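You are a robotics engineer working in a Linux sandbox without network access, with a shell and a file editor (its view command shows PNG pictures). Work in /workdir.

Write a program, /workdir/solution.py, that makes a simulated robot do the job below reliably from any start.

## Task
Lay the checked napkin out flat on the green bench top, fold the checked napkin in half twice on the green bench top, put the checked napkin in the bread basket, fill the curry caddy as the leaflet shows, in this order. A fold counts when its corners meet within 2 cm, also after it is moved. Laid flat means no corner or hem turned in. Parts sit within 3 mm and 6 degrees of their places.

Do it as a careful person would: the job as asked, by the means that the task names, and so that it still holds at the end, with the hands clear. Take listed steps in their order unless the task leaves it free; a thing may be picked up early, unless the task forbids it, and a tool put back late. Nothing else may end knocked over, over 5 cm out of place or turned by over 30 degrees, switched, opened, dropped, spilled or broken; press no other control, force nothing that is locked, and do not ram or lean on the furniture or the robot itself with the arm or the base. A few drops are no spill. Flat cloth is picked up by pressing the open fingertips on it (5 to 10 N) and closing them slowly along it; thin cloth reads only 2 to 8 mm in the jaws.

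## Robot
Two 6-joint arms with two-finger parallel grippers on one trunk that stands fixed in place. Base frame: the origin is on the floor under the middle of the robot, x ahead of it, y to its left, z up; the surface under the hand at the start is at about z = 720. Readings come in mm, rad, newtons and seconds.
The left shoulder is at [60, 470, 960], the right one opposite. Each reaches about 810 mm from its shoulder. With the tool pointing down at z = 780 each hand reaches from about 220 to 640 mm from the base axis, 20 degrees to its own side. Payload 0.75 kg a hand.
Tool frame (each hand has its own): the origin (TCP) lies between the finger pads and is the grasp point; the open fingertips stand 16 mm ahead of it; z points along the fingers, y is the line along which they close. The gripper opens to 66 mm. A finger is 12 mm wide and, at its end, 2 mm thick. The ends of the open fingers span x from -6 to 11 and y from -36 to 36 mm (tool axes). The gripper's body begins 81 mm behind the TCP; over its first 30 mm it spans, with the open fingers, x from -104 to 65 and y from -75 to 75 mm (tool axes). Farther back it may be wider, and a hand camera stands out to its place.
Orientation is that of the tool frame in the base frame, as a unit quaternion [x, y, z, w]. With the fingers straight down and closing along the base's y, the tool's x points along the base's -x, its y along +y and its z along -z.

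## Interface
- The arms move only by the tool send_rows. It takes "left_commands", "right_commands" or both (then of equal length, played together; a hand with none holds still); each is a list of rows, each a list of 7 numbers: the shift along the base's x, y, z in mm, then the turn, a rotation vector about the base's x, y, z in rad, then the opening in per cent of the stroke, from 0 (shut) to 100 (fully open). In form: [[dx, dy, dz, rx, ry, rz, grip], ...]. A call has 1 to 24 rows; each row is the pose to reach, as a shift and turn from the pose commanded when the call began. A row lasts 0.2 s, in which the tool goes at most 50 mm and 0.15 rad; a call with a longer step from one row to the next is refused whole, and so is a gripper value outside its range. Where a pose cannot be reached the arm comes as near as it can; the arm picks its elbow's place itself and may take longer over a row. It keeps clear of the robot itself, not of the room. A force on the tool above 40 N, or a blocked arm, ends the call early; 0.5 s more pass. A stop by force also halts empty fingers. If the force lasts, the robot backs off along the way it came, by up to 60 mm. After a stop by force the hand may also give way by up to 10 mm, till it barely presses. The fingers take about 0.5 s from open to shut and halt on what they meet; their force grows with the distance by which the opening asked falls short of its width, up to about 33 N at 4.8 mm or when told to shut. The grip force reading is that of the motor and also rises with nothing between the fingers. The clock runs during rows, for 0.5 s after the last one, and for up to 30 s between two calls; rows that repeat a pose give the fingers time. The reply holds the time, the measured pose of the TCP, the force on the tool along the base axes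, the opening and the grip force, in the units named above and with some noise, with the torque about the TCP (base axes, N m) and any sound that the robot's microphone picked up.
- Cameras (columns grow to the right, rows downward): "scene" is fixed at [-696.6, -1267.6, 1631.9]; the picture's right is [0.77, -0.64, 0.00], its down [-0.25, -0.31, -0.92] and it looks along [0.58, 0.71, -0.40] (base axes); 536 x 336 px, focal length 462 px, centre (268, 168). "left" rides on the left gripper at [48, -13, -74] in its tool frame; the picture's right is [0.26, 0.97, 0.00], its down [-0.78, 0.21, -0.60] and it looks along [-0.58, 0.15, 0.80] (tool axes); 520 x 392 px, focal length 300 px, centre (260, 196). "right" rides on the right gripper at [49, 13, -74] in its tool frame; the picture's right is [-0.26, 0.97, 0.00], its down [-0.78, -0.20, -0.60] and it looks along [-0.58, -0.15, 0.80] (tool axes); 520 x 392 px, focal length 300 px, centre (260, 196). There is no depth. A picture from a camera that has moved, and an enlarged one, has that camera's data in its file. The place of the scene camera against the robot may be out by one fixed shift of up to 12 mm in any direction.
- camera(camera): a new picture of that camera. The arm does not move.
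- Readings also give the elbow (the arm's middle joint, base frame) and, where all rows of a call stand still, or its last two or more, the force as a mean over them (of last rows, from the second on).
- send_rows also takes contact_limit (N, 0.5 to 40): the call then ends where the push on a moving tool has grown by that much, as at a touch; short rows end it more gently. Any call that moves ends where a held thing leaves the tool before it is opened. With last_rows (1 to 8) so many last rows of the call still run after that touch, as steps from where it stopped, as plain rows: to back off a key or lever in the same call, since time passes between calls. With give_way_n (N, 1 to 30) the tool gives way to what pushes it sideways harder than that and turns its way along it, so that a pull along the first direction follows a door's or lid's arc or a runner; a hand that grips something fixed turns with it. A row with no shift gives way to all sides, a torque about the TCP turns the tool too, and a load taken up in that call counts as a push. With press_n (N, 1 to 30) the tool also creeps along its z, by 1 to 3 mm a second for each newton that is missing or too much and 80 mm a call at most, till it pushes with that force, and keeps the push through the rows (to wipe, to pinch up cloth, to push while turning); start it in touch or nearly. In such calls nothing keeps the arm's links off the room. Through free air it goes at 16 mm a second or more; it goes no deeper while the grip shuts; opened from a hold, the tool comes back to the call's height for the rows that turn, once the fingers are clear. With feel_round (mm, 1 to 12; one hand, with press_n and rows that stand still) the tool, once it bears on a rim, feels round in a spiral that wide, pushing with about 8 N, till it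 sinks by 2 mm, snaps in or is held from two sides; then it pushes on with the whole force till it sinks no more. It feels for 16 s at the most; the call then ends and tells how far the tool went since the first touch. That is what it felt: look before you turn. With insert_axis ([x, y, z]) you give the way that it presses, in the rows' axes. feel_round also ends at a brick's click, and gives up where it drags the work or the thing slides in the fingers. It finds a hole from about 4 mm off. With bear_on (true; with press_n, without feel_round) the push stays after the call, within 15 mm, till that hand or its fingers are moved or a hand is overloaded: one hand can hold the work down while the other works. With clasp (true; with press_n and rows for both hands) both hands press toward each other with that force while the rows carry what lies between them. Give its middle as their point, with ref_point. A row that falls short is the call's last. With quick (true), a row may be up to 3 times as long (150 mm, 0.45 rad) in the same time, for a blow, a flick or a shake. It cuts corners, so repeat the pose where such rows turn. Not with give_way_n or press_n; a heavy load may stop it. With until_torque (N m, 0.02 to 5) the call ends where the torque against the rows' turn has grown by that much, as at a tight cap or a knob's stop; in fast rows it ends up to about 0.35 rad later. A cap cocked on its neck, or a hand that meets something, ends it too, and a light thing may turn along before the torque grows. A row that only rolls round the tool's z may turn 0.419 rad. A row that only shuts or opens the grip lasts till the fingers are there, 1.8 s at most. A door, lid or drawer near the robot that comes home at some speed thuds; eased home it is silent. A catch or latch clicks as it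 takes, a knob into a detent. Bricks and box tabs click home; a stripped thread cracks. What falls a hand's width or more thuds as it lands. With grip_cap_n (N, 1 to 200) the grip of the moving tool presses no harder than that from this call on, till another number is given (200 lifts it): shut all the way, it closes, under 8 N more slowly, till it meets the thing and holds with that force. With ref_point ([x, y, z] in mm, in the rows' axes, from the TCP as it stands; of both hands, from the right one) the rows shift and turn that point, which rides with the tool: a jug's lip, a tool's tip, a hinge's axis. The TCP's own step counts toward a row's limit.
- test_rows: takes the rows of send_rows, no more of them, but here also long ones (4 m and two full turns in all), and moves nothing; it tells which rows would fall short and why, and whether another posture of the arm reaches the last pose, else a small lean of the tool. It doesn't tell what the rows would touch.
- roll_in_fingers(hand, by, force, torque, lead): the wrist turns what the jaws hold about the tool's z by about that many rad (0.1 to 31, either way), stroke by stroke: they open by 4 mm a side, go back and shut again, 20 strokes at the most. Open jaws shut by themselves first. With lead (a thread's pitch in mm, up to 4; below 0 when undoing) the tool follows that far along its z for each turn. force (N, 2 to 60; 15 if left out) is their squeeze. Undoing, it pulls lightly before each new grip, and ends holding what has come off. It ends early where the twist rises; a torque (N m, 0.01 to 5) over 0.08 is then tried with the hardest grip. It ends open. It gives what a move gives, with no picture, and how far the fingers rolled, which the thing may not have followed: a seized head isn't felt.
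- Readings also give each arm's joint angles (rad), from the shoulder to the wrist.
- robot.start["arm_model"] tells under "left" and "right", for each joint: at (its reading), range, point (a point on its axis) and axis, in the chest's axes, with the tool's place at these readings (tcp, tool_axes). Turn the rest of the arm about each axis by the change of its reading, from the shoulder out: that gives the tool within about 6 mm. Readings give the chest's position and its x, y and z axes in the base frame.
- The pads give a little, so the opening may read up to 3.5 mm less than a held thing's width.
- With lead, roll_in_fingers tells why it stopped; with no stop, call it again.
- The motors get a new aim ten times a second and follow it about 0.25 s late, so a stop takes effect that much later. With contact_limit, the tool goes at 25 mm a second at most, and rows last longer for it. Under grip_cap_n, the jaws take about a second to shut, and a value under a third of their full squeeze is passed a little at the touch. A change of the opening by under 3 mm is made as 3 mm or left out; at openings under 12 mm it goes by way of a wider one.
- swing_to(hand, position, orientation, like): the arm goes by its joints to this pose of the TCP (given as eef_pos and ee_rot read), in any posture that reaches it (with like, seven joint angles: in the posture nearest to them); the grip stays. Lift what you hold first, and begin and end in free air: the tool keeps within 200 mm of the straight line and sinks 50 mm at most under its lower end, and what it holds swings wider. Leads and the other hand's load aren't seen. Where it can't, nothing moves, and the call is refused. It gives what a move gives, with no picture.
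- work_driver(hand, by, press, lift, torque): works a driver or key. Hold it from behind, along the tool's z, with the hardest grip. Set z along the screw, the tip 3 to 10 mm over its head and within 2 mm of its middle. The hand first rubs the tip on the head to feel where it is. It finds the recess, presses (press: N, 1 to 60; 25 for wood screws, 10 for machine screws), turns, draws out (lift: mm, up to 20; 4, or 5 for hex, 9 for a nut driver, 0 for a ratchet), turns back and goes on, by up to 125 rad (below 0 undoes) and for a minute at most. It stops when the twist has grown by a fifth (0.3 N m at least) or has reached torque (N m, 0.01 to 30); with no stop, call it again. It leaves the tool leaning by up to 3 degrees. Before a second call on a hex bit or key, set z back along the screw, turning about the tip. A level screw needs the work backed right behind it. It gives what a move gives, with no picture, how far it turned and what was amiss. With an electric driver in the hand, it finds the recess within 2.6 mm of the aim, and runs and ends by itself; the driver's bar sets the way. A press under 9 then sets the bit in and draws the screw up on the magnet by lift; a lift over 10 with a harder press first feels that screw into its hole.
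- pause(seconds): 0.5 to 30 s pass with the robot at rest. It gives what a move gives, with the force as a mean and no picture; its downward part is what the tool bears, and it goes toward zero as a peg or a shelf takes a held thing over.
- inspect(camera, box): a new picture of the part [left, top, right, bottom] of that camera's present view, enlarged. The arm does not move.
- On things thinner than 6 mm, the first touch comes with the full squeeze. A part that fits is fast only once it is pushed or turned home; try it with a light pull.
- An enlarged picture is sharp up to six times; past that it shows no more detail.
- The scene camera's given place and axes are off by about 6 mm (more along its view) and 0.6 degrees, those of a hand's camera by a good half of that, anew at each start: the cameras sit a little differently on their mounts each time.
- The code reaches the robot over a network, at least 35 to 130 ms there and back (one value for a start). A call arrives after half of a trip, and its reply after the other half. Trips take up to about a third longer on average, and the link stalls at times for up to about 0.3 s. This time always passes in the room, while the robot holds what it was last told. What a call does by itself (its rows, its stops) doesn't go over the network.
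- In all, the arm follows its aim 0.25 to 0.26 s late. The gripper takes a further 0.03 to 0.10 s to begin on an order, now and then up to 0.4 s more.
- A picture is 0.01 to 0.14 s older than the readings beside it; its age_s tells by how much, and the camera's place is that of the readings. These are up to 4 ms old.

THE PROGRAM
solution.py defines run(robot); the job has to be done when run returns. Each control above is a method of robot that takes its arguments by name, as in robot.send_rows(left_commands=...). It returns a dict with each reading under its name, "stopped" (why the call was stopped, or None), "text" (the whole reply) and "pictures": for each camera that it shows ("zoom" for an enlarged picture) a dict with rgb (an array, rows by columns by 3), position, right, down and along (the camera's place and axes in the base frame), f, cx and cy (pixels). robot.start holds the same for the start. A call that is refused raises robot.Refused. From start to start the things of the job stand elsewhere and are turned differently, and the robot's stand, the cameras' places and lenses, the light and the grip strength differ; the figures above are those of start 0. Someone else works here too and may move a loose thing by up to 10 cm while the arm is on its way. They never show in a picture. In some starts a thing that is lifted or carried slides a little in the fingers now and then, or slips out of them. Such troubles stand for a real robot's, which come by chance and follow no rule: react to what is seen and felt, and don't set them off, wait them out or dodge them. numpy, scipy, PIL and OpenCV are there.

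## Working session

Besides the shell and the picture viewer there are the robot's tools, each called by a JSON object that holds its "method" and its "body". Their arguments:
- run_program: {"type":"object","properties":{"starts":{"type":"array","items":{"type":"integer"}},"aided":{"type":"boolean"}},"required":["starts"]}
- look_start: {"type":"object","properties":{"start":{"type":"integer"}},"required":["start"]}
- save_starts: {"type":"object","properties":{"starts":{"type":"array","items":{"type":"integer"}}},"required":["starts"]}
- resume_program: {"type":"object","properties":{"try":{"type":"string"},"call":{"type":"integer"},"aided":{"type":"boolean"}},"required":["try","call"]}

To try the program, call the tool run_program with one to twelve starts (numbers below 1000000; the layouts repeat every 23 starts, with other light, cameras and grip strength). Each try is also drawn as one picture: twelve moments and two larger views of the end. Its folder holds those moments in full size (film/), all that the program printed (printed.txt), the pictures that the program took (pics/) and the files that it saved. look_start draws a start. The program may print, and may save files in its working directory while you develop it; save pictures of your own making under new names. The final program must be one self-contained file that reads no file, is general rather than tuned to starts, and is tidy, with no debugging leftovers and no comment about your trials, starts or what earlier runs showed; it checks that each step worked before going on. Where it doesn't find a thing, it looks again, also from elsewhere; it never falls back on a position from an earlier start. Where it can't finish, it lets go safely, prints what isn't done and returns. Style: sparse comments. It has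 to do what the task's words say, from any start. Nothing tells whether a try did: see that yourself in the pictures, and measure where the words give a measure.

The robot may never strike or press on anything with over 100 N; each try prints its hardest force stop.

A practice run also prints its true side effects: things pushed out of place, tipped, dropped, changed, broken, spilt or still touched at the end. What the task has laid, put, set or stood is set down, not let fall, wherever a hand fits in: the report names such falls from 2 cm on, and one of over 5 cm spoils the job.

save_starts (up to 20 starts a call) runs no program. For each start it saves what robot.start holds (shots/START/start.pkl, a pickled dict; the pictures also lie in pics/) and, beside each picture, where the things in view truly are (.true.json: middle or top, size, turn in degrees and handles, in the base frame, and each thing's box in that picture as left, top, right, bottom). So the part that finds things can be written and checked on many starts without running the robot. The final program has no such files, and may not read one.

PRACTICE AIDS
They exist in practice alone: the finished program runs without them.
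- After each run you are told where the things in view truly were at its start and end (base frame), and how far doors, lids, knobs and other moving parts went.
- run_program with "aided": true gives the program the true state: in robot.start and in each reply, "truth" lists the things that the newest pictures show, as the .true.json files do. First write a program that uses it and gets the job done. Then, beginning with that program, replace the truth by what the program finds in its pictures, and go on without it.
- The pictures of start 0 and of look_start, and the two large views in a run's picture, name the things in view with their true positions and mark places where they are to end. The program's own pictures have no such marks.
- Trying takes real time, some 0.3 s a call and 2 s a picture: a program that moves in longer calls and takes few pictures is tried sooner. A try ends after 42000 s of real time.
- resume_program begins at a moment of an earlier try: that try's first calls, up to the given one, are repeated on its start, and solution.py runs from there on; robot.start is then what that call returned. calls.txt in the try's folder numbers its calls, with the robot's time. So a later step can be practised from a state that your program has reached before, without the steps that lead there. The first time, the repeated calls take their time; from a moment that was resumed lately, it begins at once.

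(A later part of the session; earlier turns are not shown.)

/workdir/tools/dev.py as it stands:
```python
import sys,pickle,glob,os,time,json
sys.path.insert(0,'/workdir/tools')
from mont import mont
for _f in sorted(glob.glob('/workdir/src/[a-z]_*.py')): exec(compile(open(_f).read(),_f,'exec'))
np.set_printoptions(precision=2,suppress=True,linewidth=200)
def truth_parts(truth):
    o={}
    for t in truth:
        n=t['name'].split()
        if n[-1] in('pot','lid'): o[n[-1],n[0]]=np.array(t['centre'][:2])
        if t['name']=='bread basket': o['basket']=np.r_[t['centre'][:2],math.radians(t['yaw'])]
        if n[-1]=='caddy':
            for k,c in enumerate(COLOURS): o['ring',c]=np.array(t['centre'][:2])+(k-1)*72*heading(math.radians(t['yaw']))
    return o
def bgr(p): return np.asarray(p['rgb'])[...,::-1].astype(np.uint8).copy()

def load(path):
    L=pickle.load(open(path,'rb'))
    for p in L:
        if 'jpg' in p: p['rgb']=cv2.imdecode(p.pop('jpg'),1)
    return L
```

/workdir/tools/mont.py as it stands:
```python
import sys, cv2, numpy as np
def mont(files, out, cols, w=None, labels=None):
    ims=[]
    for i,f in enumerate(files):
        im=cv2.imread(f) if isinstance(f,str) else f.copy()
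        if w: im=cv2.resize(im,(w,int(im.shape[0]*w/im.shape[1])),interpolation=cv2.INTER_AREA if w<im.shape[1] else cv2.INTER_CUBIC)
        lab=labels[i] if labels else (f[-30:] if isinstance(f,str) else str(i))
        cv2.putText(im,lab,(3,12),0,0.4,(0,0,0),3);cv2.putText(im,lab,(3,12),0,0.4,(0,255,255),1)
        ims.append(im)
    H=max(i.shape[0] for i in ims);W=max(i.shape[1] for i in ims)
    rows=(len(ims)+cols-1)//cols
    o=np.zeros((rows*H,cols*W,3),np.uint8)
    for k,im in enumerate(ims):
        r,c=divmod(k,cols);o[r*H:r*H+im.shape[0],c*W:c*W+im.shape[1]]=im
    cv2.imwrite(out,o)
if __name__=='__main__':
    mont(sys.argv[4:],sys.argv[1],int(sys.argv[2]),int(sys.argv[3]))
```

{"method": "run_program", "body": {"starts": [0,1,2,3,4,5,6,7,8,9,10,11], "aided": true}}

```text
start 0: the program ran to its end; ended at 272 s after 176 calls; force stops 0; side effects: roti napkin is still touched; picture: runs/019_start0/film.png
truly, at the start (base frame, mm): checked napkin middle [293.0, 69.0, 738.0], its own corners [[197.0, 65.0, 731.0], [293.0, 20.0, 721.0], [413.0, 67.0, 728.0], [273.0, 223.0, 743.0]], 27% lying open; green bench top top [490.0, 63.0, 720.0], turned -90.0 degrees; roti basket top [432.0, -257.0, 724.0], turned -83.0 degrees; curry caddy middle [389.0, 420.0, 732.0], turned -93.0 degrees; yellow dhal pot middle [288.0, 315.0, 741.0], turned 100.0 degrees; green chutney pot middle [504.0, 396.0, 741.0], turned 67.0 degrees; green pot lid middle [288.0, 542.0, 732.0], turned -163.0 degrees; bread basket middle [432.0, -257.0, 737.0], turned -83.0 degrees; leaflet middle [673.0, 330.0, 853.0], turned -97.0 degrees
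truly, at the end (base frame, mm): checked napkin middle [381.0, 17.0, 731.0], its own corners [[529.0, 186.0, 726.0], [525.0, -122.0, 721.0], [266.0, -152.0, 753.0], [254.0, 173.0, 750.0]], 77% lying open; roti basket top [434.0, -312.0, 724.0], turned -90.0 degrees; curry caddy middle [389.0, 420.0, 732.0], turned -93.0 degrees; yellow dhal pot middle [288.0, 315.0, 741.0], turned 100.0 degrees; yellow pot lid middle [460.0, 267.0, 732.0], turned 65.0 degrees; red pot lid middle [287.0, 406.0, 732.0], turned 92.0 degrees; green chutney pot middle [504.0, 396.0, 741.0], turned 67.0 degrees; green pot lid middle [288.0, 542.0, 732.0], turned -163.0 degrees; bread basket middle [434.0, -312.0, 737.0], turned -90.0 degrees; leaflet middle [673.0, 330.0, 853.0], turned -97.0 degrees
truly, parts that move: desk fan speed dial turns from 0 (shut) to 120 (open) degrees: 0 at the start, 0 to 0 on the way, 0 at the end
EXCEPTION

start 1: the program ran to its end; ended at 272 s after 175 calls; force stops 0; side effects: roti napkin is still touched; picture: runs/019_start1/film.png
truly, at the start (base frame, mm): checked napkin middle [491.0, 12.0, 736.0], its own corners [[390.0, 54.0, 721.0], [454.0, -44.0, 721.0], [602.0, -44.0, 721.0], [570.0, 167.0, 721.0]], 35% lying open; green bench top top [590.0, 63.0, 720.0], turned -90.0 degrees; roti basket top [425.0, -248.0, 724.0], turned -69.0 degrees; curry caddy middle [535.0, 383.0, 732.0], turned -82.0 degrees; yellow dhal pot middle [399.0, 363.0, 741.0], turned -122.0 degrees; yellow pot lid middle [291.0, 274.0, 732.0], turned 116.0 degrees; red curry pot middle [423.0, 189.0, 741.0], turned -35.0 degrees; red pot lid middle [280.0, 496.0, 732.0], turned 16.0 degrees; green chutney pot middle [371.0, 466.0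, 741.0], turned -122.0 degrees; green pot lid middle [310.0, 367.0, 732.0], turned -85.0 degrees; bread basket middle [425.0, -248.0, 737.0], turned -69.0 degrees
truly, at the end (base frame, mm): checked napkin middle [635.0, 47.0, 947.0], its own corners [[647.0, -69.0, 755.0], [630.0, 92.0, 917.0], [586.0, 152.0, 930.0], [625.0, -65.0, 1002.0]], 16% lying open; green bench top top [590.0, 63.0, 720.0], turned -90.0 degrees; roti basket top [443.0, -332.0, 724.0], turned -86.0 degrees; curry caddy middle [535.0, 383.0, 732.0], turned -82.0 degrees; yellow dhal pot middle [399.0, 363.0, 741.0], turned -122.0 degrees; yellow pot lid middle [291.0, 274.0, 732.0], turned 116.0 degrees; red curry pot middle [424.0, 274.0, 741.0], turned -26.0 degrees; red pot lid middle [280.0, 496.0, 732.0], turned 16.0 degrees; green chutney pot middle [371.0, 466.0, 741.0], turned -122.0 degrees; green pot lid middle [310.0, 367.0, 732.0], turned -85.0 degrees; leaflet middle [763.0, 271.0, 853.0], turned -95.0 degrees; bread basket middle [443.0, -332.0, 737.0], turned -86.0 degrees
truly, parts that move: desk fan speed dial turns from 0 (shut) to 120 (open) degrees: 0 at the start, 0 to 0 on the way, 0 at the end
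EXCEPTION

start 2: the program ran to its end; ended at 288 s after 264 calls; force stops 0; side effects: none; picture: runs/019_start2/film.png
truly, at the start (base frame, mm): checked napkin middle [413.0, 53.0, 741.0], its own corners [[310.0, 75.0, 721.0], [386.0, 5.0, 720.0], [525.0, 5.0, 721.0], [408.0, 103.0, 734.0]], 21% lying open; green bench top top [540.0, 113.0, 720.0], turned -90.0 degrees; roti basket top [484.0, -252.0, 724.0], turned -122.0 degrees; curry caddy middle [513.0, 512.0, 732.0], turned -1.0 degrees; yellow dhal pot middle [266.0, 585.0, 741.0], turned 102.0 degrees; yellow pot lid middle [543.0, 352.0, 732.0], turned -40.0 degrees; red curry pot middle [372.0, 245.0, 741.0], turned -47.0 degrees; red pot lid middle [266.0, 352.0, 732.0], turned 79.0 degrees; green chutney pot middle [330.0, 497.0, 741.0], turned 140.0 degrees; green pot lid middle [243.0, 464.0, 732.0], turned -87.0 degrees; bread basket middle [484.0, -252.0, 737.0], turned -122.0 degrees
truly, at the end (base frame, mm): checked napkin middle [413.0, 53.0, 741.0], its own corners [[310.0, 75.0, 721.0], [386.0, 5.0, 720.0], [525.0, 5.0, 721.0], [408.0, 103.0, 734.0]], 21% lying open; green bench top top [540.0, 113.0, 720.0], turned -90.0 degrees; roti basket top [484.0, -252.0, 724.0], turned -122.0 degrees; curry caddy middle [515.0, 512.0, 732.0], turned -1.0 degrees; red curry pot middle [515.0, 513.0, 753.0], turned -1.0 degrees; red pot lid middle [515.0, 513.0, 780.0], turned 114.0 degrees; green chutney pot middle [587.0, 511.0, 753.0], turned 139.0 degrees; green pot lid middle [587.0, 511.0, 780.0], turned -162.0 degrees; bread basket middle [484.0, -252.0, 737.0], turned -122.0 degrees; leaflet middle [771.0, 406.0, 853.0], turned -89.0 degrees

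start 3: the program ran to its end; ended at 271 s after 171 calls; force stops 0; side effects: roti napkin is still touched; picture: runs/019_start3/film.png
truly, at the start (base frame, mm): checked napkin middle [385.0, 3.0, 742.0], its own corners [[296.0, 25.0, 723.0], [348.0, -69.0, 721.0], [495.0, -57.0, 721.0], [352.0, 89.0, 721.0]], 22% lying open; green bench top top [540.0, 63.0, 720.0], turned -90.0 degrees; roti basket top [477.0, -330.0, 724.0], turned -125.0 degrees; curry caddy middle [522.0, 393.0, 732.0], turned 159.0 degrees; yellow dhal pot middle [313.0, 364.0, 741.0], turned -73.0 degrees; yellow pot lid middle [245.0, 219.0, 732.0], turned 65.0 degrees; red curry pot middle [337.0, 211.0, 741.0], turned -99.0 degrees; red pot lid middle [245.0, 440.0, 732.0], turned 0.0 degrees; green chutney pot middle [433.0, 548.0, 741.0], turned -120.0 degrees; green pot lid middle [314.0, 539.0, 732.0], turned 134.0 degrees; leaflet middle [770.0, 332.0, 853.0], turned -90.0 degrees
truly, at the end (base frame, mm): checked napkin middle [366.0, 2.0, 1006.0], its own corners [[374.0, 22.0, 856.0], [348.0, -110.0, 1071.0], [453.0, -36.0, 902.0], [354.0, 162.0, 1067.0]], 26% lying open; green bench top top [540.0, 63.0, 720.0], turned -90.0 degrees; roti basket top [475.0, -332.0, 724.0], turned -92.0 degrees; curry caddy middle [522.0, 393.0, 732.0], turned 159.0 degrees; yellow dhal pot middle [313.0, 364.0, 741.0], turned -73.0 degrees; yellow pot lid middle [420.0, 293.0, 732.0], turned 47.0 degrees; red curry pot middle [337.0, 268.0, 741.0], turned -92.0 degrees; red pot lid middle [245.0, 440.0, 732.0], turned 0.0 degrees; green chutney pot middle [433.0, 548.0, 741.0], turned -120.0 degrees; green pot lid middle [314.0, 539.0, 732.0], turned 134.0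 degrees; bread basket middle [475.0, -332.0, 737.0], turned -92.0 degrees
EXCEPTION

start 4: the program ran to its end; ended at 211 s after 185 calls; force stops 0; side effects: none; picture: runs/019_start4/film.png
truly, at the start (base frame, mm): checked napkin middle [442.0, 44.0, 740.0], its own corners [[331.0, 49.0, 721.0], [405.0, -35.0, 721.0], [536.0, -22.0, 721.0], [422.0, 104.0, 722.0]], 22% lying open; green bench top top [590.0, 63.0, 720.0], turned -90.0 degrees; roti basket top [416.0, -272.0, 724.0], turned -80.0 degrees; curry caddy middle [546.0, 392.0, 732.0], turned 112.0 degrees; yellow dhal pot middle [361.0, 393.0, 741.0], turned 100.0 degrees; yellow pot lid middle [291.0, 159.0, 732.0], turned -17.0 degrees; red curry pot middle [381.0, 294.0, 741.0], turned -109.0 degrees; red pot lid middle [379.0, 591.0, 732.0], turned -169.0 degrees; green chutney pot middle [367.0, 511.0, 741.0], turned 15.0 degrees; green pot lid middle [284.0, 303.0, 732.0], turned 18.0 degrees; bread basket middle [416.0, -272.0, 737.0], turned -80.0 degrees
truly, at the end (base frame, mm): checked napkin middle [442.0, 44.0, 740.0], its own corners [[331.0, 49.0, 721.0], [405.0, -35.0, 721.0], [536.0, -22.0, 721.0], [422.0, 104.0, 722.0]], 22% lying open; green bench top top [590.0, 63.0, 720.0], turned -90.0 degrees; roti basket top [416.0, -272.0, 724.0], turned -80.0 degrees; curry caddy middle [547.0, 391.0, 732.0], turned 112.0 degrees; yellow dhal pot middle [574.0, 325.0, 753.0], turned 30.0 degrees; yellow pot lid middle [573.0, 324.0, 780.0], turned -33.0 degrees; red curry pot middle [547.0, 392.0, 753.0], turned -114.0 degrees; red pot lid middle [548.0, 392.0, 780.0], turned -152.0 degrees; green chutney pot middle [520.0, 458.0, 753.0], turned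 -39.0 degrees; green pot lid middle [521.0, 459.0, 780.0], turned 39.0 degrees; bread basket middle [416.0, -272.0, 737.0], turned -80.0 degrees; leaflet middle [745.0, 408.0, 853.0], turned -92.0 degrees

start 5: the program ran to its end; ended at 270 s after 172 calls; force stops 0; side effects: roti napkin is still touched; picture: runs/019_start5/film.png
truly, at the start (base frame, mm): checked napkin middle [328.0, 62.0, 741.0], its own corners [[236.0, 118.0, 721.0], [254.0, -22.0, 721.0], [392.0, -21.0, 721.0], [351.0, 187.0, 721.0]], 29% lying open; green bench top top [490.0, 63.0, 720.0], turned -90.0 degrees; roti basket top [413.0, -223.0, 724.0], turned -81.0 degrees; curry caddy middle [385.0, 378.0, 732.0], turned -90.0 degrees; yellow dhal pot middle [275.0, 240.0, 741.0], turned -90.0 degrees; yellow pot lid middle [217.0, 379.0, 732.0], turned -152.0 degrees; red curry pot middle [476.0, 339.0, 741.0], turned -140.0 degrees; red pot lid middle [254.0, 577.0, 732.0], turned 66.0 degrees; green chutney pot middle [354.0, 544.0, 741.0], turned 106.0 degrees; green pot lid middle [239.0, 472.0, 732.0], turned 26.0 degrees; bread basket middle [413.0, -223.0, 737.0], turned -81.0 degrees; leaflet middle [690.0, 278.0, 853.0], turned -90.0 degrees
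truly, at the end (base frame, mm): checked napkin middle [343.0, 16.0, 939.0], its own corners [[312.0, 146.0, 785.0], [306.0, -149.0, 793.0], [367.0, -125.0, 1076.0], [357.0, 183.0, 1049.0]], 14% lying open; green bench top top [490.0, 63.0, 720.0], turned -90.0 degrees; roti basket top [416.0, -305.0, 724.0], turned -88.0 degrees; curry caddy middle [385.0, 378.0, 732.0], turned -90.0 degrees; yellow dhal pot middle [270.0, 273.0, 741.0], turned -86.0 degrees; yellow pot lid middle [217.0, 379.0, 732.0], turned -152.0 degrees; red pot lid middle [254.0, 577.0, 732.0], turned 66.0 degrees; green chutney pot middle [354.0, 544.0, 741.0], turned 106.0 degrees; green pot lid middle [239.0, 472.0, 732.0], turned 26.0 degrees; bread basket middle [416.0, -305.0, 737.0], turned -88.0 degrees
EXCEPTION

start 6: the program ran to its end; ended at 271 s after 162 calls; force stops 0; side effects: roti napkin is still touched; picture: runs/019_start6/film.png
truly, at the start (base frame, mm): checked napkin middle [426.0, 68.0, 740.0], its own corners [[345.0, 138.0, 731.0], [345.0, 9.0, 721.0], [443.0, -32.0, 721.0], [492.0, 137.0, 751.0]], 28% lying open; roti basket top [441.0, -190.0, 724.0], turned -71.0 degrees; curry caddy middle [492.0, 439.0, 732.0], turned 102.0 degrees; yellow dhal pot middle [384.0, 479.0, 741.0], turned 71.0 degrees; yellow pot lid middle [308.0, 367.0, 732.0], turned 1.0 degrees; red curry pot middle [348.0, 224.0, 741.0], turned -92.0 degrees; red pot lid middle [268.0, 437.0, 732.0], turned -4.0 degrees; green chutney pot middle [382.0, 617.0, 741.0], turned 94.0 degrees; green pot lid middle [235.0, 537.0, 732.0], turned 2.0 degrees; bread basket middle [441.0, -190.0, 737.0], turned -71.0 degrees; leaflet middle [715.0, 391.0, 853.0],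 turned -96.0 degrees
truly, at the end (base frame, mm): checked napkin middle [376.0, 21.0, 723.0], its own corners [[289.0, -147.0, 722.0], [521.0, -143.0, 721.0], [528.0, 185.0, 728.0], [269.0, 189.0, 721.0]], 76% lying open; green bench top top [540.0, 113.0, 720.0], turned -90.0 degrees; roti basket top [442.0, -309.0, 724.0], turned -89.0 degrees; curry caddy middle [492.0, 439.0, 732.0], turned 102.0 degrees; yellow dhal pot middle [384.0, 479.0, 741.0], turned 71.0 degrees; yellow pot lid middle [308.0, 367.0, 732.0], turned 1.0 degrees; red curry pot middle [345.0, 276.0, 741.0], turned -87.0 degrees; red pot lid middle [268.0, 437.0, 732.0], turned -4.0 degrees; green chutney pot middle [382.0, 617.0, 741.0], turned 94.0 degrees; green pot lid middle [235.0, 537.0, 732.0], turned 2.0 degrees; bread basket middle [442.0, -309.0, 737.0], turned -89.0 degrees
EXCEPTION

start 7: the program ran to its end; ended at 307 s after 287 calls; force stops 0; side effects: none; picture: runs/019_start7/film.png
truly, at the start (base frame, mm): checked napkin middle [382.0, 44.0, 746.0], its own corners [[304.0, 88.0, 721.0], [358.0, -7.0, 721.0], [472.0, 5.0, 721.0], [349.0, 89.0, 729.0]], 18% lying open; green bench top top [540.0, 63.0, 720.0], turned -90.0 degrees; roti basket top [369.0, -233.0, 724.0], turned -68.0 degrees; curry caddy middle [571.0, 270.0, 732.0], turned 78.0 degrees; yellow dhal pot middle [389.0, 407.0, 741.0], turned -100.0 degrees; yellow pot lid middle [293.0, 161.0, 732.0], turned -43.0 degrees; red curry pot middle [383.0, 233.0, 741.0], turned -50.0 degrees; red pot lid middle [243.0, 469.0, 732.0], turned -17.0 degrees; green chutney pot middle [322.0, 558.0, 741.0], turned -45.0 degrees; green pot lid middle [243.0, 301.0, 732.0],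 turned -52.0 degrees; bread basket middle [369.0, -233.0, 737.0], turned -68.0 degrees; leaflet middle [762.0, 353.0, 853.0], turned -87.0 degrees
truly, at the end (base frame, mm): checked napkin middle [382.0, 44.0, 746.0], its own corners [[304.0, 88.0, 721.0], [358.0, -7.0, 721.0], [472.0, 5.0, 721.0], [349.0, 89.0, 729.0]], 18% lying open; green bench top top [540.0, 63.0, 720.0], turned -90.0 degrees; curry caddy middle [569.0, 271.0, 732.0], turned 78.0 degrees; yellow dhal pot middle [554.0, 201.0, 753.0], turned -114.0 degrees; yellow pot lid middle [554.0, 201.0, 780.0], turned -30.0 degrees; red curry pot middle [569.0, 271.0, 753.0], turned -68.0 degrees; red pot lid middle [568.0, 270.0, 780.0], turned -60.0 degrees; green chutney pot middle [584.0, 341.0, 753.0], turned -55.0 degrees; green pot lid middle [584.0, 340.0, 780.0], turned -66.0 degrees; bread basket middle [369.0, -233.0, 737.0], turned -68.0 degrees; leaflet middle [762.0, 353.0, 853.0], turned -87.0 degrees

start 8: the program ran to its end; ended at 271 s after 168 calls; force stops 0; side effects: none; picture: runs/019_start8/film.png
truly, at the start (base frame, mm): checked napkin middle [462.0, 57.0, 739.0], its own corners [[354.0, 78.0, 721.0], [396.0, -33.0, 725.0], [544.0, -14.0, 721.0], [531.0, 199.0, 721.0]], 28% lying open; green bench top top [590.0, 63.0, 720.0], turned -90.0 degrees; roti basket top [385.0, -232.0, 724.0], turned -89.0 degrees; curry caddy middle [571.0, 323.0, 732.0], turned 23.0 degrees; yellow dhal pot middle [394.0, 492.0, 741.0], turned 61.0 degrees; red curry pot middle [409.0, 266.0, 741.0], turned -93.0 degrees; red pot lid middle [306.0, 451.0, 732.0], turned 118.0 degrees; green chutney pot middle [590.0, 476.0, 741.0], turned -163.0 degrees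; green pot lid middle [320.0, 309.0, 732.0], turned 76.0 degrees; bread basket middle [385.0, -232.0, 737.0], turned -89.0 degrees
truly, at the end (base frame, mm): checked napkin middle [417.0, 23.0, 725.0], its own corners [[288.0, -133.0, 721.0], [534.0, -113.0, 721.0], [577.0, 185.0, 730.0], [272.0, 177.0, 721.0]], 82% lying open; green bench top top [590.0, 63.0, 720.0], turned -90.0 degrees; roti basket top [387.0, -308.0, 724.0], turned -90.0 degrees; curry caddy middle [571.0, 323.0, 732.0], turned 23.0 degrees; yellow dhal pot middle [394.0, 492.0, 741.0], turned 61.0 degrees; yellow pot lid middle [406.0, 359.0, 732.0], turned -94.0 degrees; red curry pot middle [409.0, 266.0, 741.0], turned -93.0 degrees; red pot lid middle [306.0, 451.0, 732.0], turned 118.0 degrees; green chutney pot middle [590.0, 476.0, 741.0], turned -163.0 degrees; green pot lid middle [320.0, 309.0, 732.0], turned 76.0 degrees; bread basket middle [387.0, -308.0, 737.0], turned -90.0 degrees
EXCEPTION

start 9: the program ran to its end; ended at 203 s after 188 calls; force stops 0; side effects: none; picture: runs/019_start9/film.png
truly, at the start (base frame, mm): checked napkin middle [428.0, 55.0, 740.0], its own corners [[346.0, 93.0, 721.0], [414.0, -16.0, 721.0], [519.0, 15.0, 721.0], [438.0, 212.0, 721.0]], 30% lying open; green bench top top [590.0, 63.0, 720.0], turned -90.0 degrees; roti basket top [529.0, -328.0, 724.0], turned -121.0 degrees; curry caddy middle [485.0, 378.0, 732.0], turned -90.0 degrees; yellow dhal pot middle [577.0, 269.0, 741.0], turned -45.0 degrees; yellow pot lid middle [379.0, 166.0, 732.0], turned -133.0 degrees; red curry pot middle [393.0, 257.0, 741.0], turned -94.0 degrees; red pot lid middle [309.0, 306.0, 732.0], turned -131.0 degrees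; green chutney pot middle [381.0, 406.0, 741.0], turned 83.0 degrees; green pot lid middle [342.0, 556.0, 732.0], turned 64.0 degrees; bread basket middle [529.0, -328.0, 737.0], turned -121.0 degrees
truly, at the end (base frame, mm): checked napkin middle [428.0, 55.0, 740.0], its own corners [[346.0, 93.0, 721.0], [414.0, -16.0, 721.0], [519.0, 15.0, 721.0], [438.0, 212.0, 721.0]], 30% lying open; green bench top top [590.0, 63.0, 720.0], turned -90.0 degrees; roti basket top [529.0, -328.0, 724.0], turned -121.0 degrees; curry caddy middle [486.0, 377.0, 732.0], turned -90.0 degrees; yellow dhal pot middle [487.0, 449.0, 753.0], turned -37.0 degrees; yellow pot lid middle [487.0, 449.0, 780.0], turned -61.0 degrees; red curry pot middle [485.0, 377.0, 753.0], turned -109.0 degrees; red pot lid middle [485.0, 377.0, 780.0], turned -138.0 degrees; green chutney pot middle [486.0, 305.0, 753.0], turned 39.0 degrees; green pot lid middle [486.0, 305.0, 780.0], turned 107.0 degrees; bread basket middle [529.0, -328.0, 737.0], turned -121.0 degrees; leaflet middle [743.0, 388.0, 853.0], turned -95.0 degrees

start 10: the program ran to its end; ended at 272 s after 175 calls; force stops 0; side effects: roti napkin is still touched; picture: runs/019_start10/film.png
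truly, at the start (base frame, mm): checked napkin middle [444.0, 55.0, 739.0], its own corners [[378.0, 92.0, 725.0], [399.0, -36.0, 721.0], [522.0, -16.0, 721.0], [476.0, 213.0, 738.0]], 26% lying open; green bench top top [590.0, 63.0, 720.0], turned -90.0 degrees; roti basket top [521.0, -205.0, 724.0], turned -56.0 degrees; curry caddy middle [507.0, 327.0, 732.0], turned -92.0 degrees; yellow dhal pot middle [356.0, 362.0, 741.0], turned -79.0 degrees; yellow pot lid middle [280.0, 109.0, 732.0], turned 7.0 degrees; red curry pot middle [387.0, 446.0, 741.0], turned -147.0 degrees; red pot lid middle [385.0, 225.0, 732.0], turned 159.0 degrees; green chutney pot middle [311.0, 576.0, 741.0], turned -25.0 degrees; green pot lid middle [485.0, 525.0, 732.0], turned -61.0 degrees; bread basket middle [521.0, -205.0, 737.0], turned -56.0 degrees
truly, at the end (base frame, mm): checked napkin middle [360.0, 1.0, 928.0], its own corners [[348.0, -174.0, 787.0], [347.0, 156.0, 765.0], [357.0, 165.0, 1034.0], [352.0, -156.0, 1033.0]], 12% lying open; roti basket top [518.0, -322.0, 724.0], turned -90.0 degrees; curry caddy middle [507.0, 327.0, 732.0], turned -92.0 degrees; yellow dhal pot middle [356.0, 362.0, 741.0], turned -79.0 degrees; yellow pot lid middle [304.0, 273.0, 732.0], turned 27.0 degrees; red curry pot middle [387.0, 446.0, 741.0], turned -147.0 degrees; red pot lid middle [401.0, 268.0, 732.0], turned 165.0 degrees; green chutney pot middle [311.0, 576.0, 741.0], turned -25.0 degrees; green pot lid middle [485.0, 525.0, 732.0], turned -61.0 degrees; bread basket middle [518.0, -322.0, 737.0], turned -90.0 degrees
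truly, parts that move: desk fan speed dial turns from 0 (shut) to 120 (open) degrees: 0 at the start, 0 to 0 on the way, 0 at the end
EXCEPTION

start 11: the program ran to its end; ended at 270 s after 167 calls; force stops 0; side effects: roti napkin is still touched; picture: runs/019_start11/film.png
truly, at the start (base frame, mm): checked napkin middle [441.0, 77.0, 740.0], its own corners [[355.0, 129.0, 721.0], [367.0, 1.0, 723.0], [521.0, -20.0, 721.0], [516.0, 198.0, 721.0]], 27% lying open; green bench top top [540.0, 63.0, 720.0], turned -90.0 degrees; roti basket top [445.0, -289.0, 724.0], turned -78.0 degrees; curry caddy middle [565.0, 319.0, 732.0], turned 59.0 degrees; yellow dhal pot middle [393.0, 512.0, 741.0], turned 108.0 degrees; yellow pot lid middle [251.0, 254.0, 732.0], turned -99.0 degrees; red curry pot middle [362.0, 237.0, 741.0], turned -79.0 degrees; red pot lid middle [256.0, 578.0, 732.0], turned 130.0 degrees; green chutney pot middle [379.0, 373.0, 741.0], turned 36.0 degrees; green pot lid middle [240.0, 426.0, 732.0], turned -177.0 degrees; bread basket middle [445.0, -289.0, 737.0], turned -78.0 degrees
truly, at the end (base frame, mm): checked napkin middle [405.0, 8.0, 722.0], its own corners [[255.0, 172.0, 721.0], [256.0, -146.0, 721.0], [524.0, -152.0, 720.0], [532.0, 166.0, 721.0]], 80% lying open; green bench top top [540.0, 63.0, 720.0], turned -90.0 degrees; roti basket top [447.0, -337.0, 724.0], turned -89.0 degrees; curry caddy middle [565.0, 319.0, 732.0], turned 59.0 degrees; yellow dhal pot middle [393.0, 512.0, 741.0], turned 108.0 degrees; yellow pot lid middle [251.0, 254.0, 732.0], turned -99.0 degrees; red curry pot middle [357.0, 280.0, 741.0], turned -63.0 degrees; red pot lid middle [256.0, 578.0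, 732.0], turned 130.0 degrees; green chutney pot middle [379.0, 373.0, 741.0], turned 36.0 degrees; green pot lid middle [240.0, 426.0, 732.0], turned -177.0 degrees; bread basket middle [447.0, -337.0, 737.0], turned -89.0 degrees; leaflet middle [775.0, 372.0, 853.0], turned -90.0 degrees
EXCEPTION
```

```bash
cd /workdir; for s in 0 6 8 11; do echo == $s; grep -E "NAP look|hem_spots|gap|stretch|pull|drop|fold|END|!" runs/019_start$s/log.txt | grep -v "seen\|stretch" | cut -c1-190; done
```

```text
== 0
NAP look #23 [[197, 65, 11], [293, 20, 1], [413, 67, 8], [273, 223, 23]] 0.27 top 60.0 sides [106, 129, 210, 175] diag 216 205
   drop #45-47 t=66 () -> None
  pull #36-47 t=66 (Cloth(0.28) [335.   21.6]) -> None
NAP look #52 [[250, -2, 1], [334, -65, 0], [379, 50, 1], [241, 116, 1]] 0.27 top 59.0 sides [105, 123, 152, 118] diag 139 203
NAP look #70 [[250, -2, 1], [334, -65, 0], [379, 50, 1], [241, 116, 1]] 0.27 top 59.0 sides [105, 123, 152, 118] diag 139 203
 hem_spots #70-70 t=91 (Cloth(0.28) 0 0.00) -> ({left:([278.5  98.8] 0.07) right:([329.  -88.5] 0.83)} {left:0.20 right:0.35} -1.00)
     gap 319
NAP look #93 [[490, 44, 3], [302, -173, 1], [441, -10, 8], [245, 214, 1]] 0.46 top 28.0 sides [287, 214, 297, 298] diag 73 391
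 hem_spots #93-93 t=128 (Cloth(0.47) -1.00 0.08) -> ({left:([438.4  48.6] -0.60) right:([ 281.2 -128. ] -1.30)} {left:0.05 right:0.05} 1.00)
     gap 230
NAP look #115 [[551, 148, 6], [540, -111, 1], [410, 57, 7], [251, 64, 1]] 0.55 top 35.0 sides [259, 212, 159, 311] diag 167 337
 hem_spots #115-115 t=166 (Cloth(0.57) 1.00 0.16) -> ({left:([528.6 110.4] -1.40) right:([337.1  65.1] -1.29)} {left:-0.10 right:0.40} -1.00)
     gap 218
NAP look #138 [[243, 149, 9], [498, 144, 1], [550, -175, 1], [217, -176, 1]] 0.9 top 22.0 sides [255, 323, 333, 326] diag 446 425
 hem_spots #138-138 t=211 (Cloth(0.92) -1.00 0.24) -> ({left:([492.5  53.1] 0.17) right:([ 502.  -154.3] -0.04)} {left:0.15 right:0.15} 1.00)
     gap 223
NAP look #161 [[261, 211, 18], [519, 199, 1], [546, -98, 1], [221, -80, 1]] 0.77 top 36.0 sides [258, 298, 325, 294] diag 420 408
 hem_spots #161-161 t=245 (Cloth(0.79) 1.00 0.32) -> ({left:([255.7 -44.2] 1.48) right:([498.8 -58.1] 1.50)} {left:0.10 right:-0.15} -1.00)
     gap 256
    cloth=nap.fold_twice(cloth); G['limit']=1e9
  File "solution.py", line 1499, in fold_twice
    self.unfold(cloth, turn)
  File "solution.py", line 1449, in unfold
END t=272 real 2975
== 6
NAP look #23 [[345, 138, 11], [345, 9, 1], [443, -32, 1], [492, 137, 31]] 0.28 top 67.0 sides [129, 106, 178, 148] diag 196 197
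NAP look #54 [[345, 138, 11], [345, 9, 1], [443, -32, 1], [492, 137, 31]] 0.28 top 67.0 sides [129, 106, 178, 148] diag 196 197
 hem_spots #54-54 t=65 (Cloth(0.28) 0 0.00) -> ({left:([506.4 124.3] -0.70) right:([360.6  56.8] -0.70)} {left:0.35 right:0.35} -1.00)
     gap 279
NAP look #77 [[409, -11, 1], [235, -196, 1], [444, 32, 8], [204, 192, 12]] 0.46 top 39.0 sides [253, 309, 288, 288] diag 55 389
 hem_spots #77-77 t=109 (Cloth(0.48) -1.00 0.08) -> ({left:([402.7  39.1] -0.61) right:([ 276.2 -117.7] -0.59)} {left:0.15 right:0.15} 1.00)
     gap 214
NAP look #100 [[248, -124, 1], [438, -129, 1], [538, 140, 1], [247, 169, 1]] 0.8 top 30.0 sides [190, 286, 292, 293] diag 392 353
 hem_spots #100-100 t=153 (Cloth(0.83) 1.00 0.16) -> ({left:([284.  141.3] -0.17) right:([ 263.1 -106.6] -0.37)} {left:-0.00 right:-0.00} -1.00)
     gap 294
NAP look #123 [[233, -139, 1], [493, -112, 1], [480, 205, 11], [214, 186, 1]] 0.85 top 20.0 sides [261, 317, 266, 325] diag 423 408
 hem_spots #123-123 t=199 (Cloth(0.88) -1.00 0.24) -> ({left:([445.6 182.1] 0.10) right:([467.  -94.7] 0.02)} {left:-0.00 right:-0.00} 1.00)
     gap 284
NAP look #146 [[271, -174, 1], [529, -142, 1], [541, 183, 8], [231, 152, 2]] 0.88 top 20.0 sides [259, 325, 311, 328] diag 447 418
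 hem_spots #146-146 t=240 (Cloth(0.90) 1.00 0.32) -> ({left:([275.9 138.6] 0.17) right:([ 307.5 -149.3] 0.17)} {left:-0.00 right:-0.00} -1.00)
     gap 285
    cloth=nap.fold_twice(cloth); G['limit']=1e9
  File "solution.py", line 1499, in fold_twice
    self.unfold(cloth, turn)
  File "solution.py", line 1449, in unfold
END t=271 real 2696
== 8
NAP look #23 [[354, 78, 1], [396, -33, 5], [544, -14, 1], [531, 199, 1]] 0.28 top 64.0 sides [118, 149, 213, 214] diag 211 268
NAP look #54 [[354, 78, 1], [396, -33, 5], [544, -14, 1], [531, 199, 1]] 0.28 top 64.0 sides [118, 149, 213, 214] diag 211 268
 hem_spots #54-54 t=66 (Cloth(0.28) 0 0.00) -> ({left:([541.7 153.2] -0.87) right:([394.8  56.5] -0.69)} {left:0.05 right:0.45} -1.00)
     gap 266
NAP look #77 [[287, -150, 4], [419, -161, 1], [514, 121, 1], [300, 155, 1]] 0.58 top 30.0 sides [132, 297, 216, 305] diag 353 337
 hem_spots #77-77 t=111 (Cloth(0.59) -1.00 0.08) -> ({left:([478.  107.8] -0.05) right:([ 410.2 -152.2] -0.20)} {left:-0.00 right:-0.00} 1.00)
     gap 295
   ! call 95 t=145.4 spread ['right hand out of reach, approached as far as the arm can: row 3 (row 3: joint 2 at its end (1 is at the shoulder); short by 1.0 mm and 0.0 rad)']
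NAP look #100 [[292, -166, 1], [538, -147, 1], [576, 176, 1], [271, 164, 1]] 0.85 top 22.0 sides [246, 325, 305, 330] diag 444 409
 hem_spots #100-100 t=151 (Cloth(0.88) 1.00 0.16) -> ({left:([317.9 149.5] 0.09) right:([ 335.9 -138.5] 0.09)} {left:-0.00 right:-0.00} -1.00)
     gap 286
NAP look #125 [[270, -146, 1], [537, -102, 1], [556, 194, 16], [243, 176, 1]] 0.9 top 24.0 sides [270, 296, 313, 323] diag 444 404
 hem_spots #125-125 t=196 (Cloth(0.93) -1.00 0.24) -> ({left:([524.  178.2] 0.04) right:([534.5 -72. ] -0.00)} {left:-0.00 right:0.35} 1.00)
     gap 253
   ! call 143 t=227.6 spread ['right hand out of reach, approached as far as the arm can: row 3 (row 3: joint 2 at its end (1 is at the shoulder); short by 6.0 mm and 0.0 rad)']
NAP look #148 [[269, -176, 7], [540, -147, 1], [584, 147, 1], [277, 158, 1]] 0.88 top 31.0 sides [272, 297, 307, 334] diag 451 402
 hem_spots #148-148 t=233 (Cloth(0.91) 1.00 0.32) -> ({left:([322.  141.4] 0.03) right:([ 314.6 -145.2] -0.03)} {left:-0.00 right:-0.00} -1.00)
     gap 281
NAP look #168 [[288, -133, 1], [534, -113, 1], [577, 185, 10], [272, 177, 1]] 0.82 top 34.0 sides [246, 301, 305, 310] diag 429 390
    cloth=nap.fold_twice(cloth); G['limit']=1e9
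  File "solution.py", line 1502, in fold_twice
END t=271 real 2671
== 11
NAP look #23 [[355, 129, 1], [367, 1, 3], [521, -20, 1], [516, 198, 1]] 0.27 top 75.0 sides [128, 155, 218, 175] diag 223 247
 hem_spots #36-36 t=42 (Cloth(0.26) 0 0.00) -> ({left:([515.8 155.4] -0.80) right:([385.1  76.9] -0.39)} {left:0.40 right:0.40} -1.00)
     gap 210
NAP look #59 [[253, -62, 1], [217, -200, 1], [477, -56, 7], [239, 123, 1]] 0.46 top 43.0 sides [142, 297, 297, 185] diag 224 323
 hem_spots #59-59 t=84 (Cloth(0.47) -1.00 0.08) -> ({left:([317.4  53.5] 0.97) right:([423.9 -55.8] 0.58)} {left:0.30 right:0.45} 1.00)
     gap 181
NAP look #81 [[282, 145, 1], [244, -107, 4], [485, -107, 1], [446, 95, 1]] 0.64 top 28.0 sides [254, 241, 205, 171] diag 323 285
 hem_spots #81-81 t=123 (Cloth(0.66) 1.00 0.16) -> ({left:([476.1  20.9] -0.07) right:([271.3 -66. ] -1.50)} {left:0.25 right:-0.00} 1.00)
     gap 219
NAP look #107 [[285, -52, 1], [525, -135, 1], [450, 136, 1], [364, 179, 1]] 0.6 top 35.0 sides [253, 281, 96, 244] diag 250 352
NAP look #127 [[285, -52, 1], [525, -135, 1], [450, 136, 1], [364, 179, 1]] 0.6 top 35.0 sides [253, 281, 96, 244] diag 250 352
 hem_spots #127-127 t=195 (Cloth(0.62) 1.00 0.24) -> ({left:([316.6 -25.4] 1.25) right:([516.4 -95. ] 1.36)} {left:0.30 right:-0.10} -1.00)
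     gap 268
NAP look #149 [[234, 151, 1], [251, -152, 1], [550, -151, 1], [516, 167, 1]] 0.88 top 23.0 sides [303, 299, 319, 282] diag 437 414
 hem_spots #149-149 t=236 (Cloth(0.90) -1.00 0.32) -> ({left:([478.3 124.5] 0.14) right:([ 497.7 -131.5] 0.14)} {left:-0.00 right:-0.00} 1.00)
     gap 273
NAP look #167 [[255, 172, 1], [256, -146, 1], [524, -152, 0], [532, 166, 1]] 0.8 top 20.0 sides [318, 268, 318, 277] diag 421 416
    cloth=nap.fold_twice(cloth); G['limit']=1e9
  File "solution.py", line 1502, in fold_twice
END t=270 real 2622
```

```bash
cd /workdir && python3 - <<'E'
import sys,re; sys.path.insert(0,'tools')
from dev import *
ims=[];lab=[]
for s in (0,1,3,5,6,8,10,11):
    L=[p for p in load(f'runs/019_start{s}/log.pkl') if p['cam']=='left' and p['tag'].endswith('look') and p['f']>310]
    L=L[-6:]
    for p in L: ims.append(cv2.resize(bgr(p),(520,392))); lab.append(f"{s} #{p['n']}")
    for _ in range(6-len(L)): ims.append(np.zeros((392,520,3),np.uint8)); lab.append('')
mont(ims,'view/a.png',6,310,lab)
E
```

```text
(no output)
```

View /workdir/view/a.png

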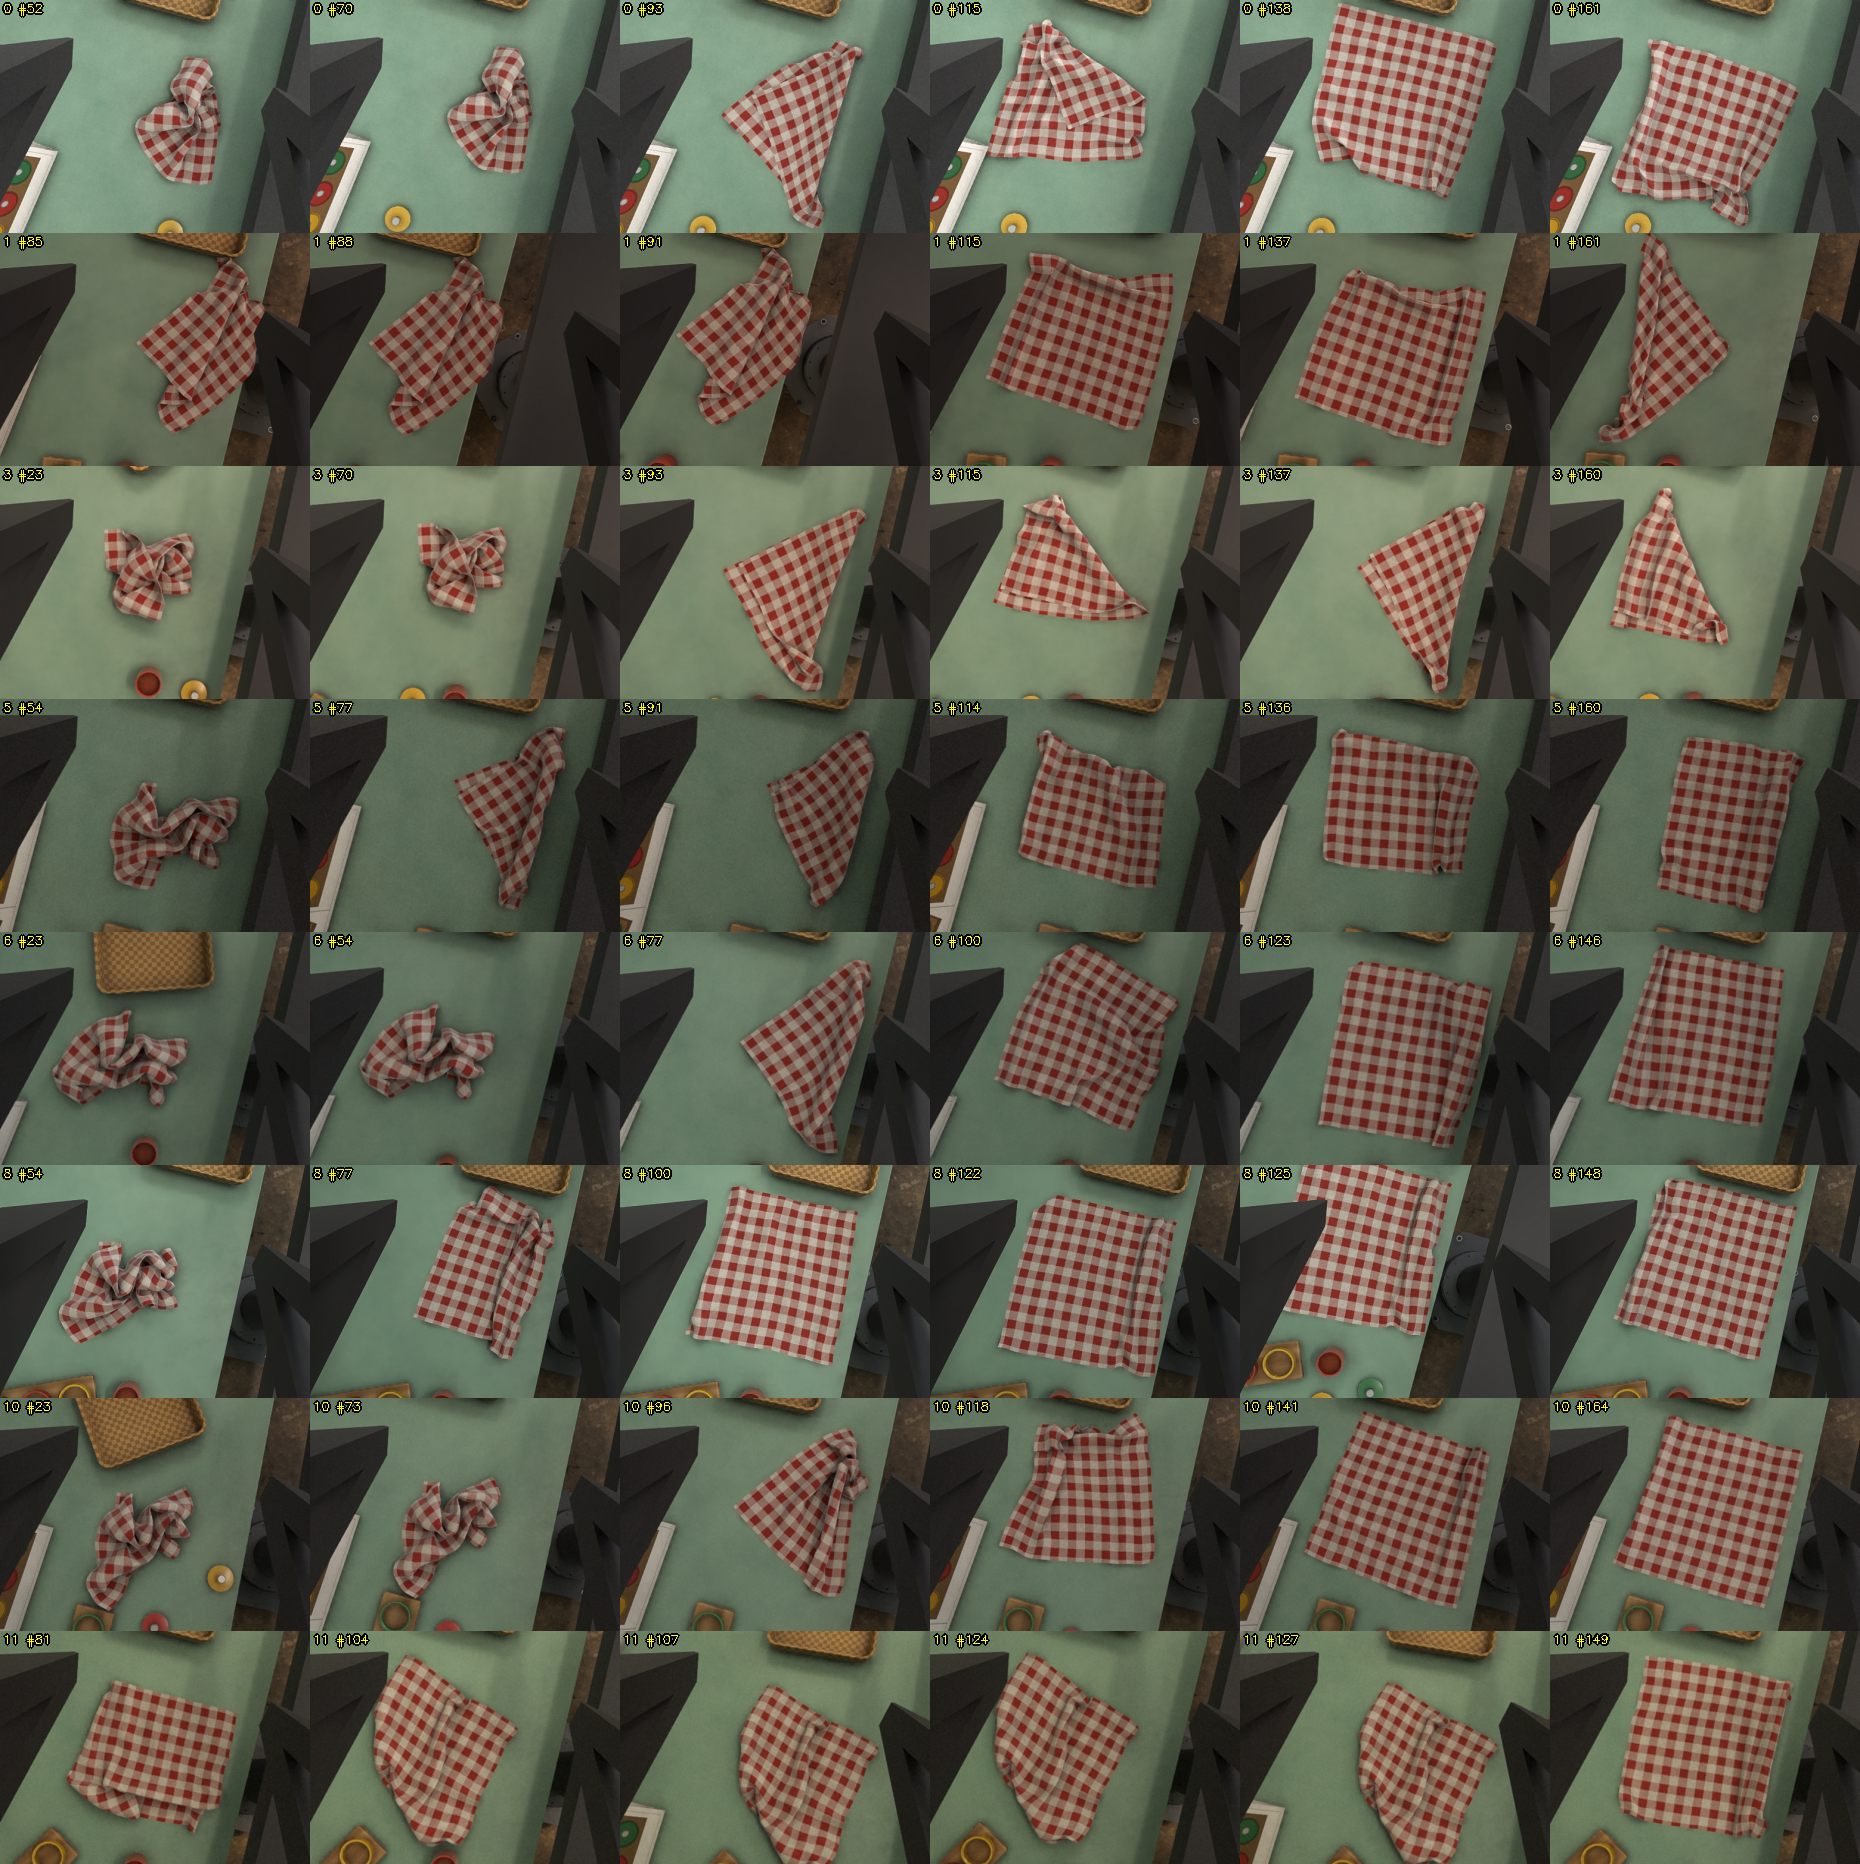

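```bash
cd /workdir && python3 - <<'E'
import sys,re; sys.path.insert(0,'tools')
from dev import *
ims=[];lab=[]
for s,n in ((8,122),(6,123),(10,141),(11,149),(8,100),(8,148),(6,146),(10,164),(0,138)):
    p=[p for p in load(f'runs/019_start{s}/log.pkl') if p['n']==n][0]
    ims.append(cv2.resize(np.clip(bgr(p)*(120./bgr(p)[...,1].mean()),0,255).astype(np.uint8)[20:380,60:480],None,fx=1.5,fy=1.5,interpolation=cv2.INTER_CUBIC)); lab.append(f"{s} #{p['n']}")
mont(ims,'view/a.png',3,630,lab)
E
grep -E "NAP look|hem_spots|seen|touch" runs/019_start10/log.txt | tail -14 | cut -c1-200;  grep -E "touch" runs/019_start8/log.txt | tail -10 | cut -c1-200
```

```text
NAP look #118 [[387, -224, 1], [584, -147, 4], [591, 124, 5], [280, 81, 1]] 0.7 top 32.0 sides [211, 271, 313, 323] diag 403 380
     seen [[274, 81], [381, -220], [582, -143], [583, 130]] box [318.8 326.5] gaps [10.1 33.7 77.2 35.3]
 hem_spots #118-118 t=167 (Cloth(0.72) 1.00 0.16) -> ({left:([566.1  88.8] -1.77) right:([311.5  54.2] -1.23)} {left:-0.30 right:0.15} -1.00)
    touch l [570.5  88.6   0.2] F[-5.5  4.8  6. ] o59.8 r [311.2  59.9   5.3] F[-2.5 -5.9  7.1] o60.1
    touch l [336.1 159.9   4.1] F[-2.4  2.5  1.9] o1.9 r [ 335.7 -137.3    9.8] F[-2.7 -1.9  3. ] o2.5
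NAP look #141 [[564, -185, 1], [598, 138, 5], [277, 171, 1], [278, -158, 1]] 0.91 top 28.0 sides [324, 322, 329, 287] diag 457 435
     seen [[274, -151], [559, -182], [596, 141], [273, 174]] box [327.2 338.2] gaps [31.  12.8 14.3  8.5]
 hem_spots #141-141 t=211 (Cloth(0.93) -1.00 0.24) -> ({left:([554.  127.8] -0.05) right:([ 523.  -152.3] -0.14)} {left:0.20 right:-0.00} 1.00)
    touch l [561.4 132.3   1.1] F[-5.3  3.   6.7] o60.1 r [ 529.5 -154.     2.5] F[-4.7 -2.7  7.2] o60.3
    touch l [522.5 163.5   4.4] F[ 0.5 -0.7  1.6] o1.9 r [ 520.8 -142.7    3.4] F[1.1 0.6 0.8] o1.9
NAP look #164 [[551, -162, 1], [577, 165, 1], [277, 175, 2], [267, -158, 1]] 0.9 top 17.0 sides [328, 300, 333, 284] diag 434 447
     seen [[265, -153], [559, -163], [585, 167], [273, 177]] box [320.3 338.8] gaps [ 9.8 17.   7.3  8.9]
 hem_spots #164-164 t=251 (Cloth(0.93) 1.00 0.32) -> ({left:([309.9 155.1] -0.07) right:([ 306. -132.] 0.00)} {left:-0.00 right:-0.00} -1.00)
    touch l [312.4 150.5  -0.6] F[-2.   3.2  9.1] o60.3 r [ 311.7 -127.5    3.3] F[-2.5 -3.   8.5] o60.1
    touch l [543.2 153.2   4.5] F[-5.   3.5  7.8] o59.9 r [397.1  63.6   7.4] F[-2.8 -5.1  6.7] o58.7
    touch l [338.3 153.2   9.1] F[-2.4  0.1  3.2] o2.2 r [ 341.  -112.3   10.7] F[-2.5 -0.4  3.4] o2.9
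    touch l [483.6 107.8   3.8] F[-5.2  4.2  7.4] o60.2 r [ 413.9 -149.7    1.4] F[-3.5 -2.7  7.8] o60.1
    touch l [527.  165.8   5.3] F[ 0.6 -0.7  1. ] o10.6 r [ 525.4 -127.3    2.2] F[ 3.1  2.6 -0.5] o1.8
    touch l [319.9 143.4   2.9] F[-2.3  3.6  8. ] o59.6 r [ 340.8 -135.6    1.4] F[-3.1 -3.3  8.2] o60.2
    touch l [342.4 163.8   5.2] F[-2.7  2.2  2.7] o2.0 r [ 340.3 -124.3    3.6] F[-2.5 -2.4  2.2] o11.1
    touch l [528.2 178.1   4.2] F[-5.   2.8  6.9] o59.9 r [540.  -69.    4.2] F[-6.2 -4.   5.9] o59.8
    touch l [526.5 146.9   6.4] F[ 1.9 -1.8  0.3] o10.4 r [ 526.9 -104.     6.4] F[1.7 1.6 1.7] o1.8
    touch l [323.  140.6   3.1] F[-2.8  3.7  7.7] o59.9 r [ 319.5 -144.1    1.4] F[-3.  -3.5  8.6] o59.9
    touch l [339.3 162.7   4.6] F[-2.6 -0.8  2.4] o2.1 r [ 341.1 -120.4   10.7] F[-2.4  1.3  4.3] o2.0
```

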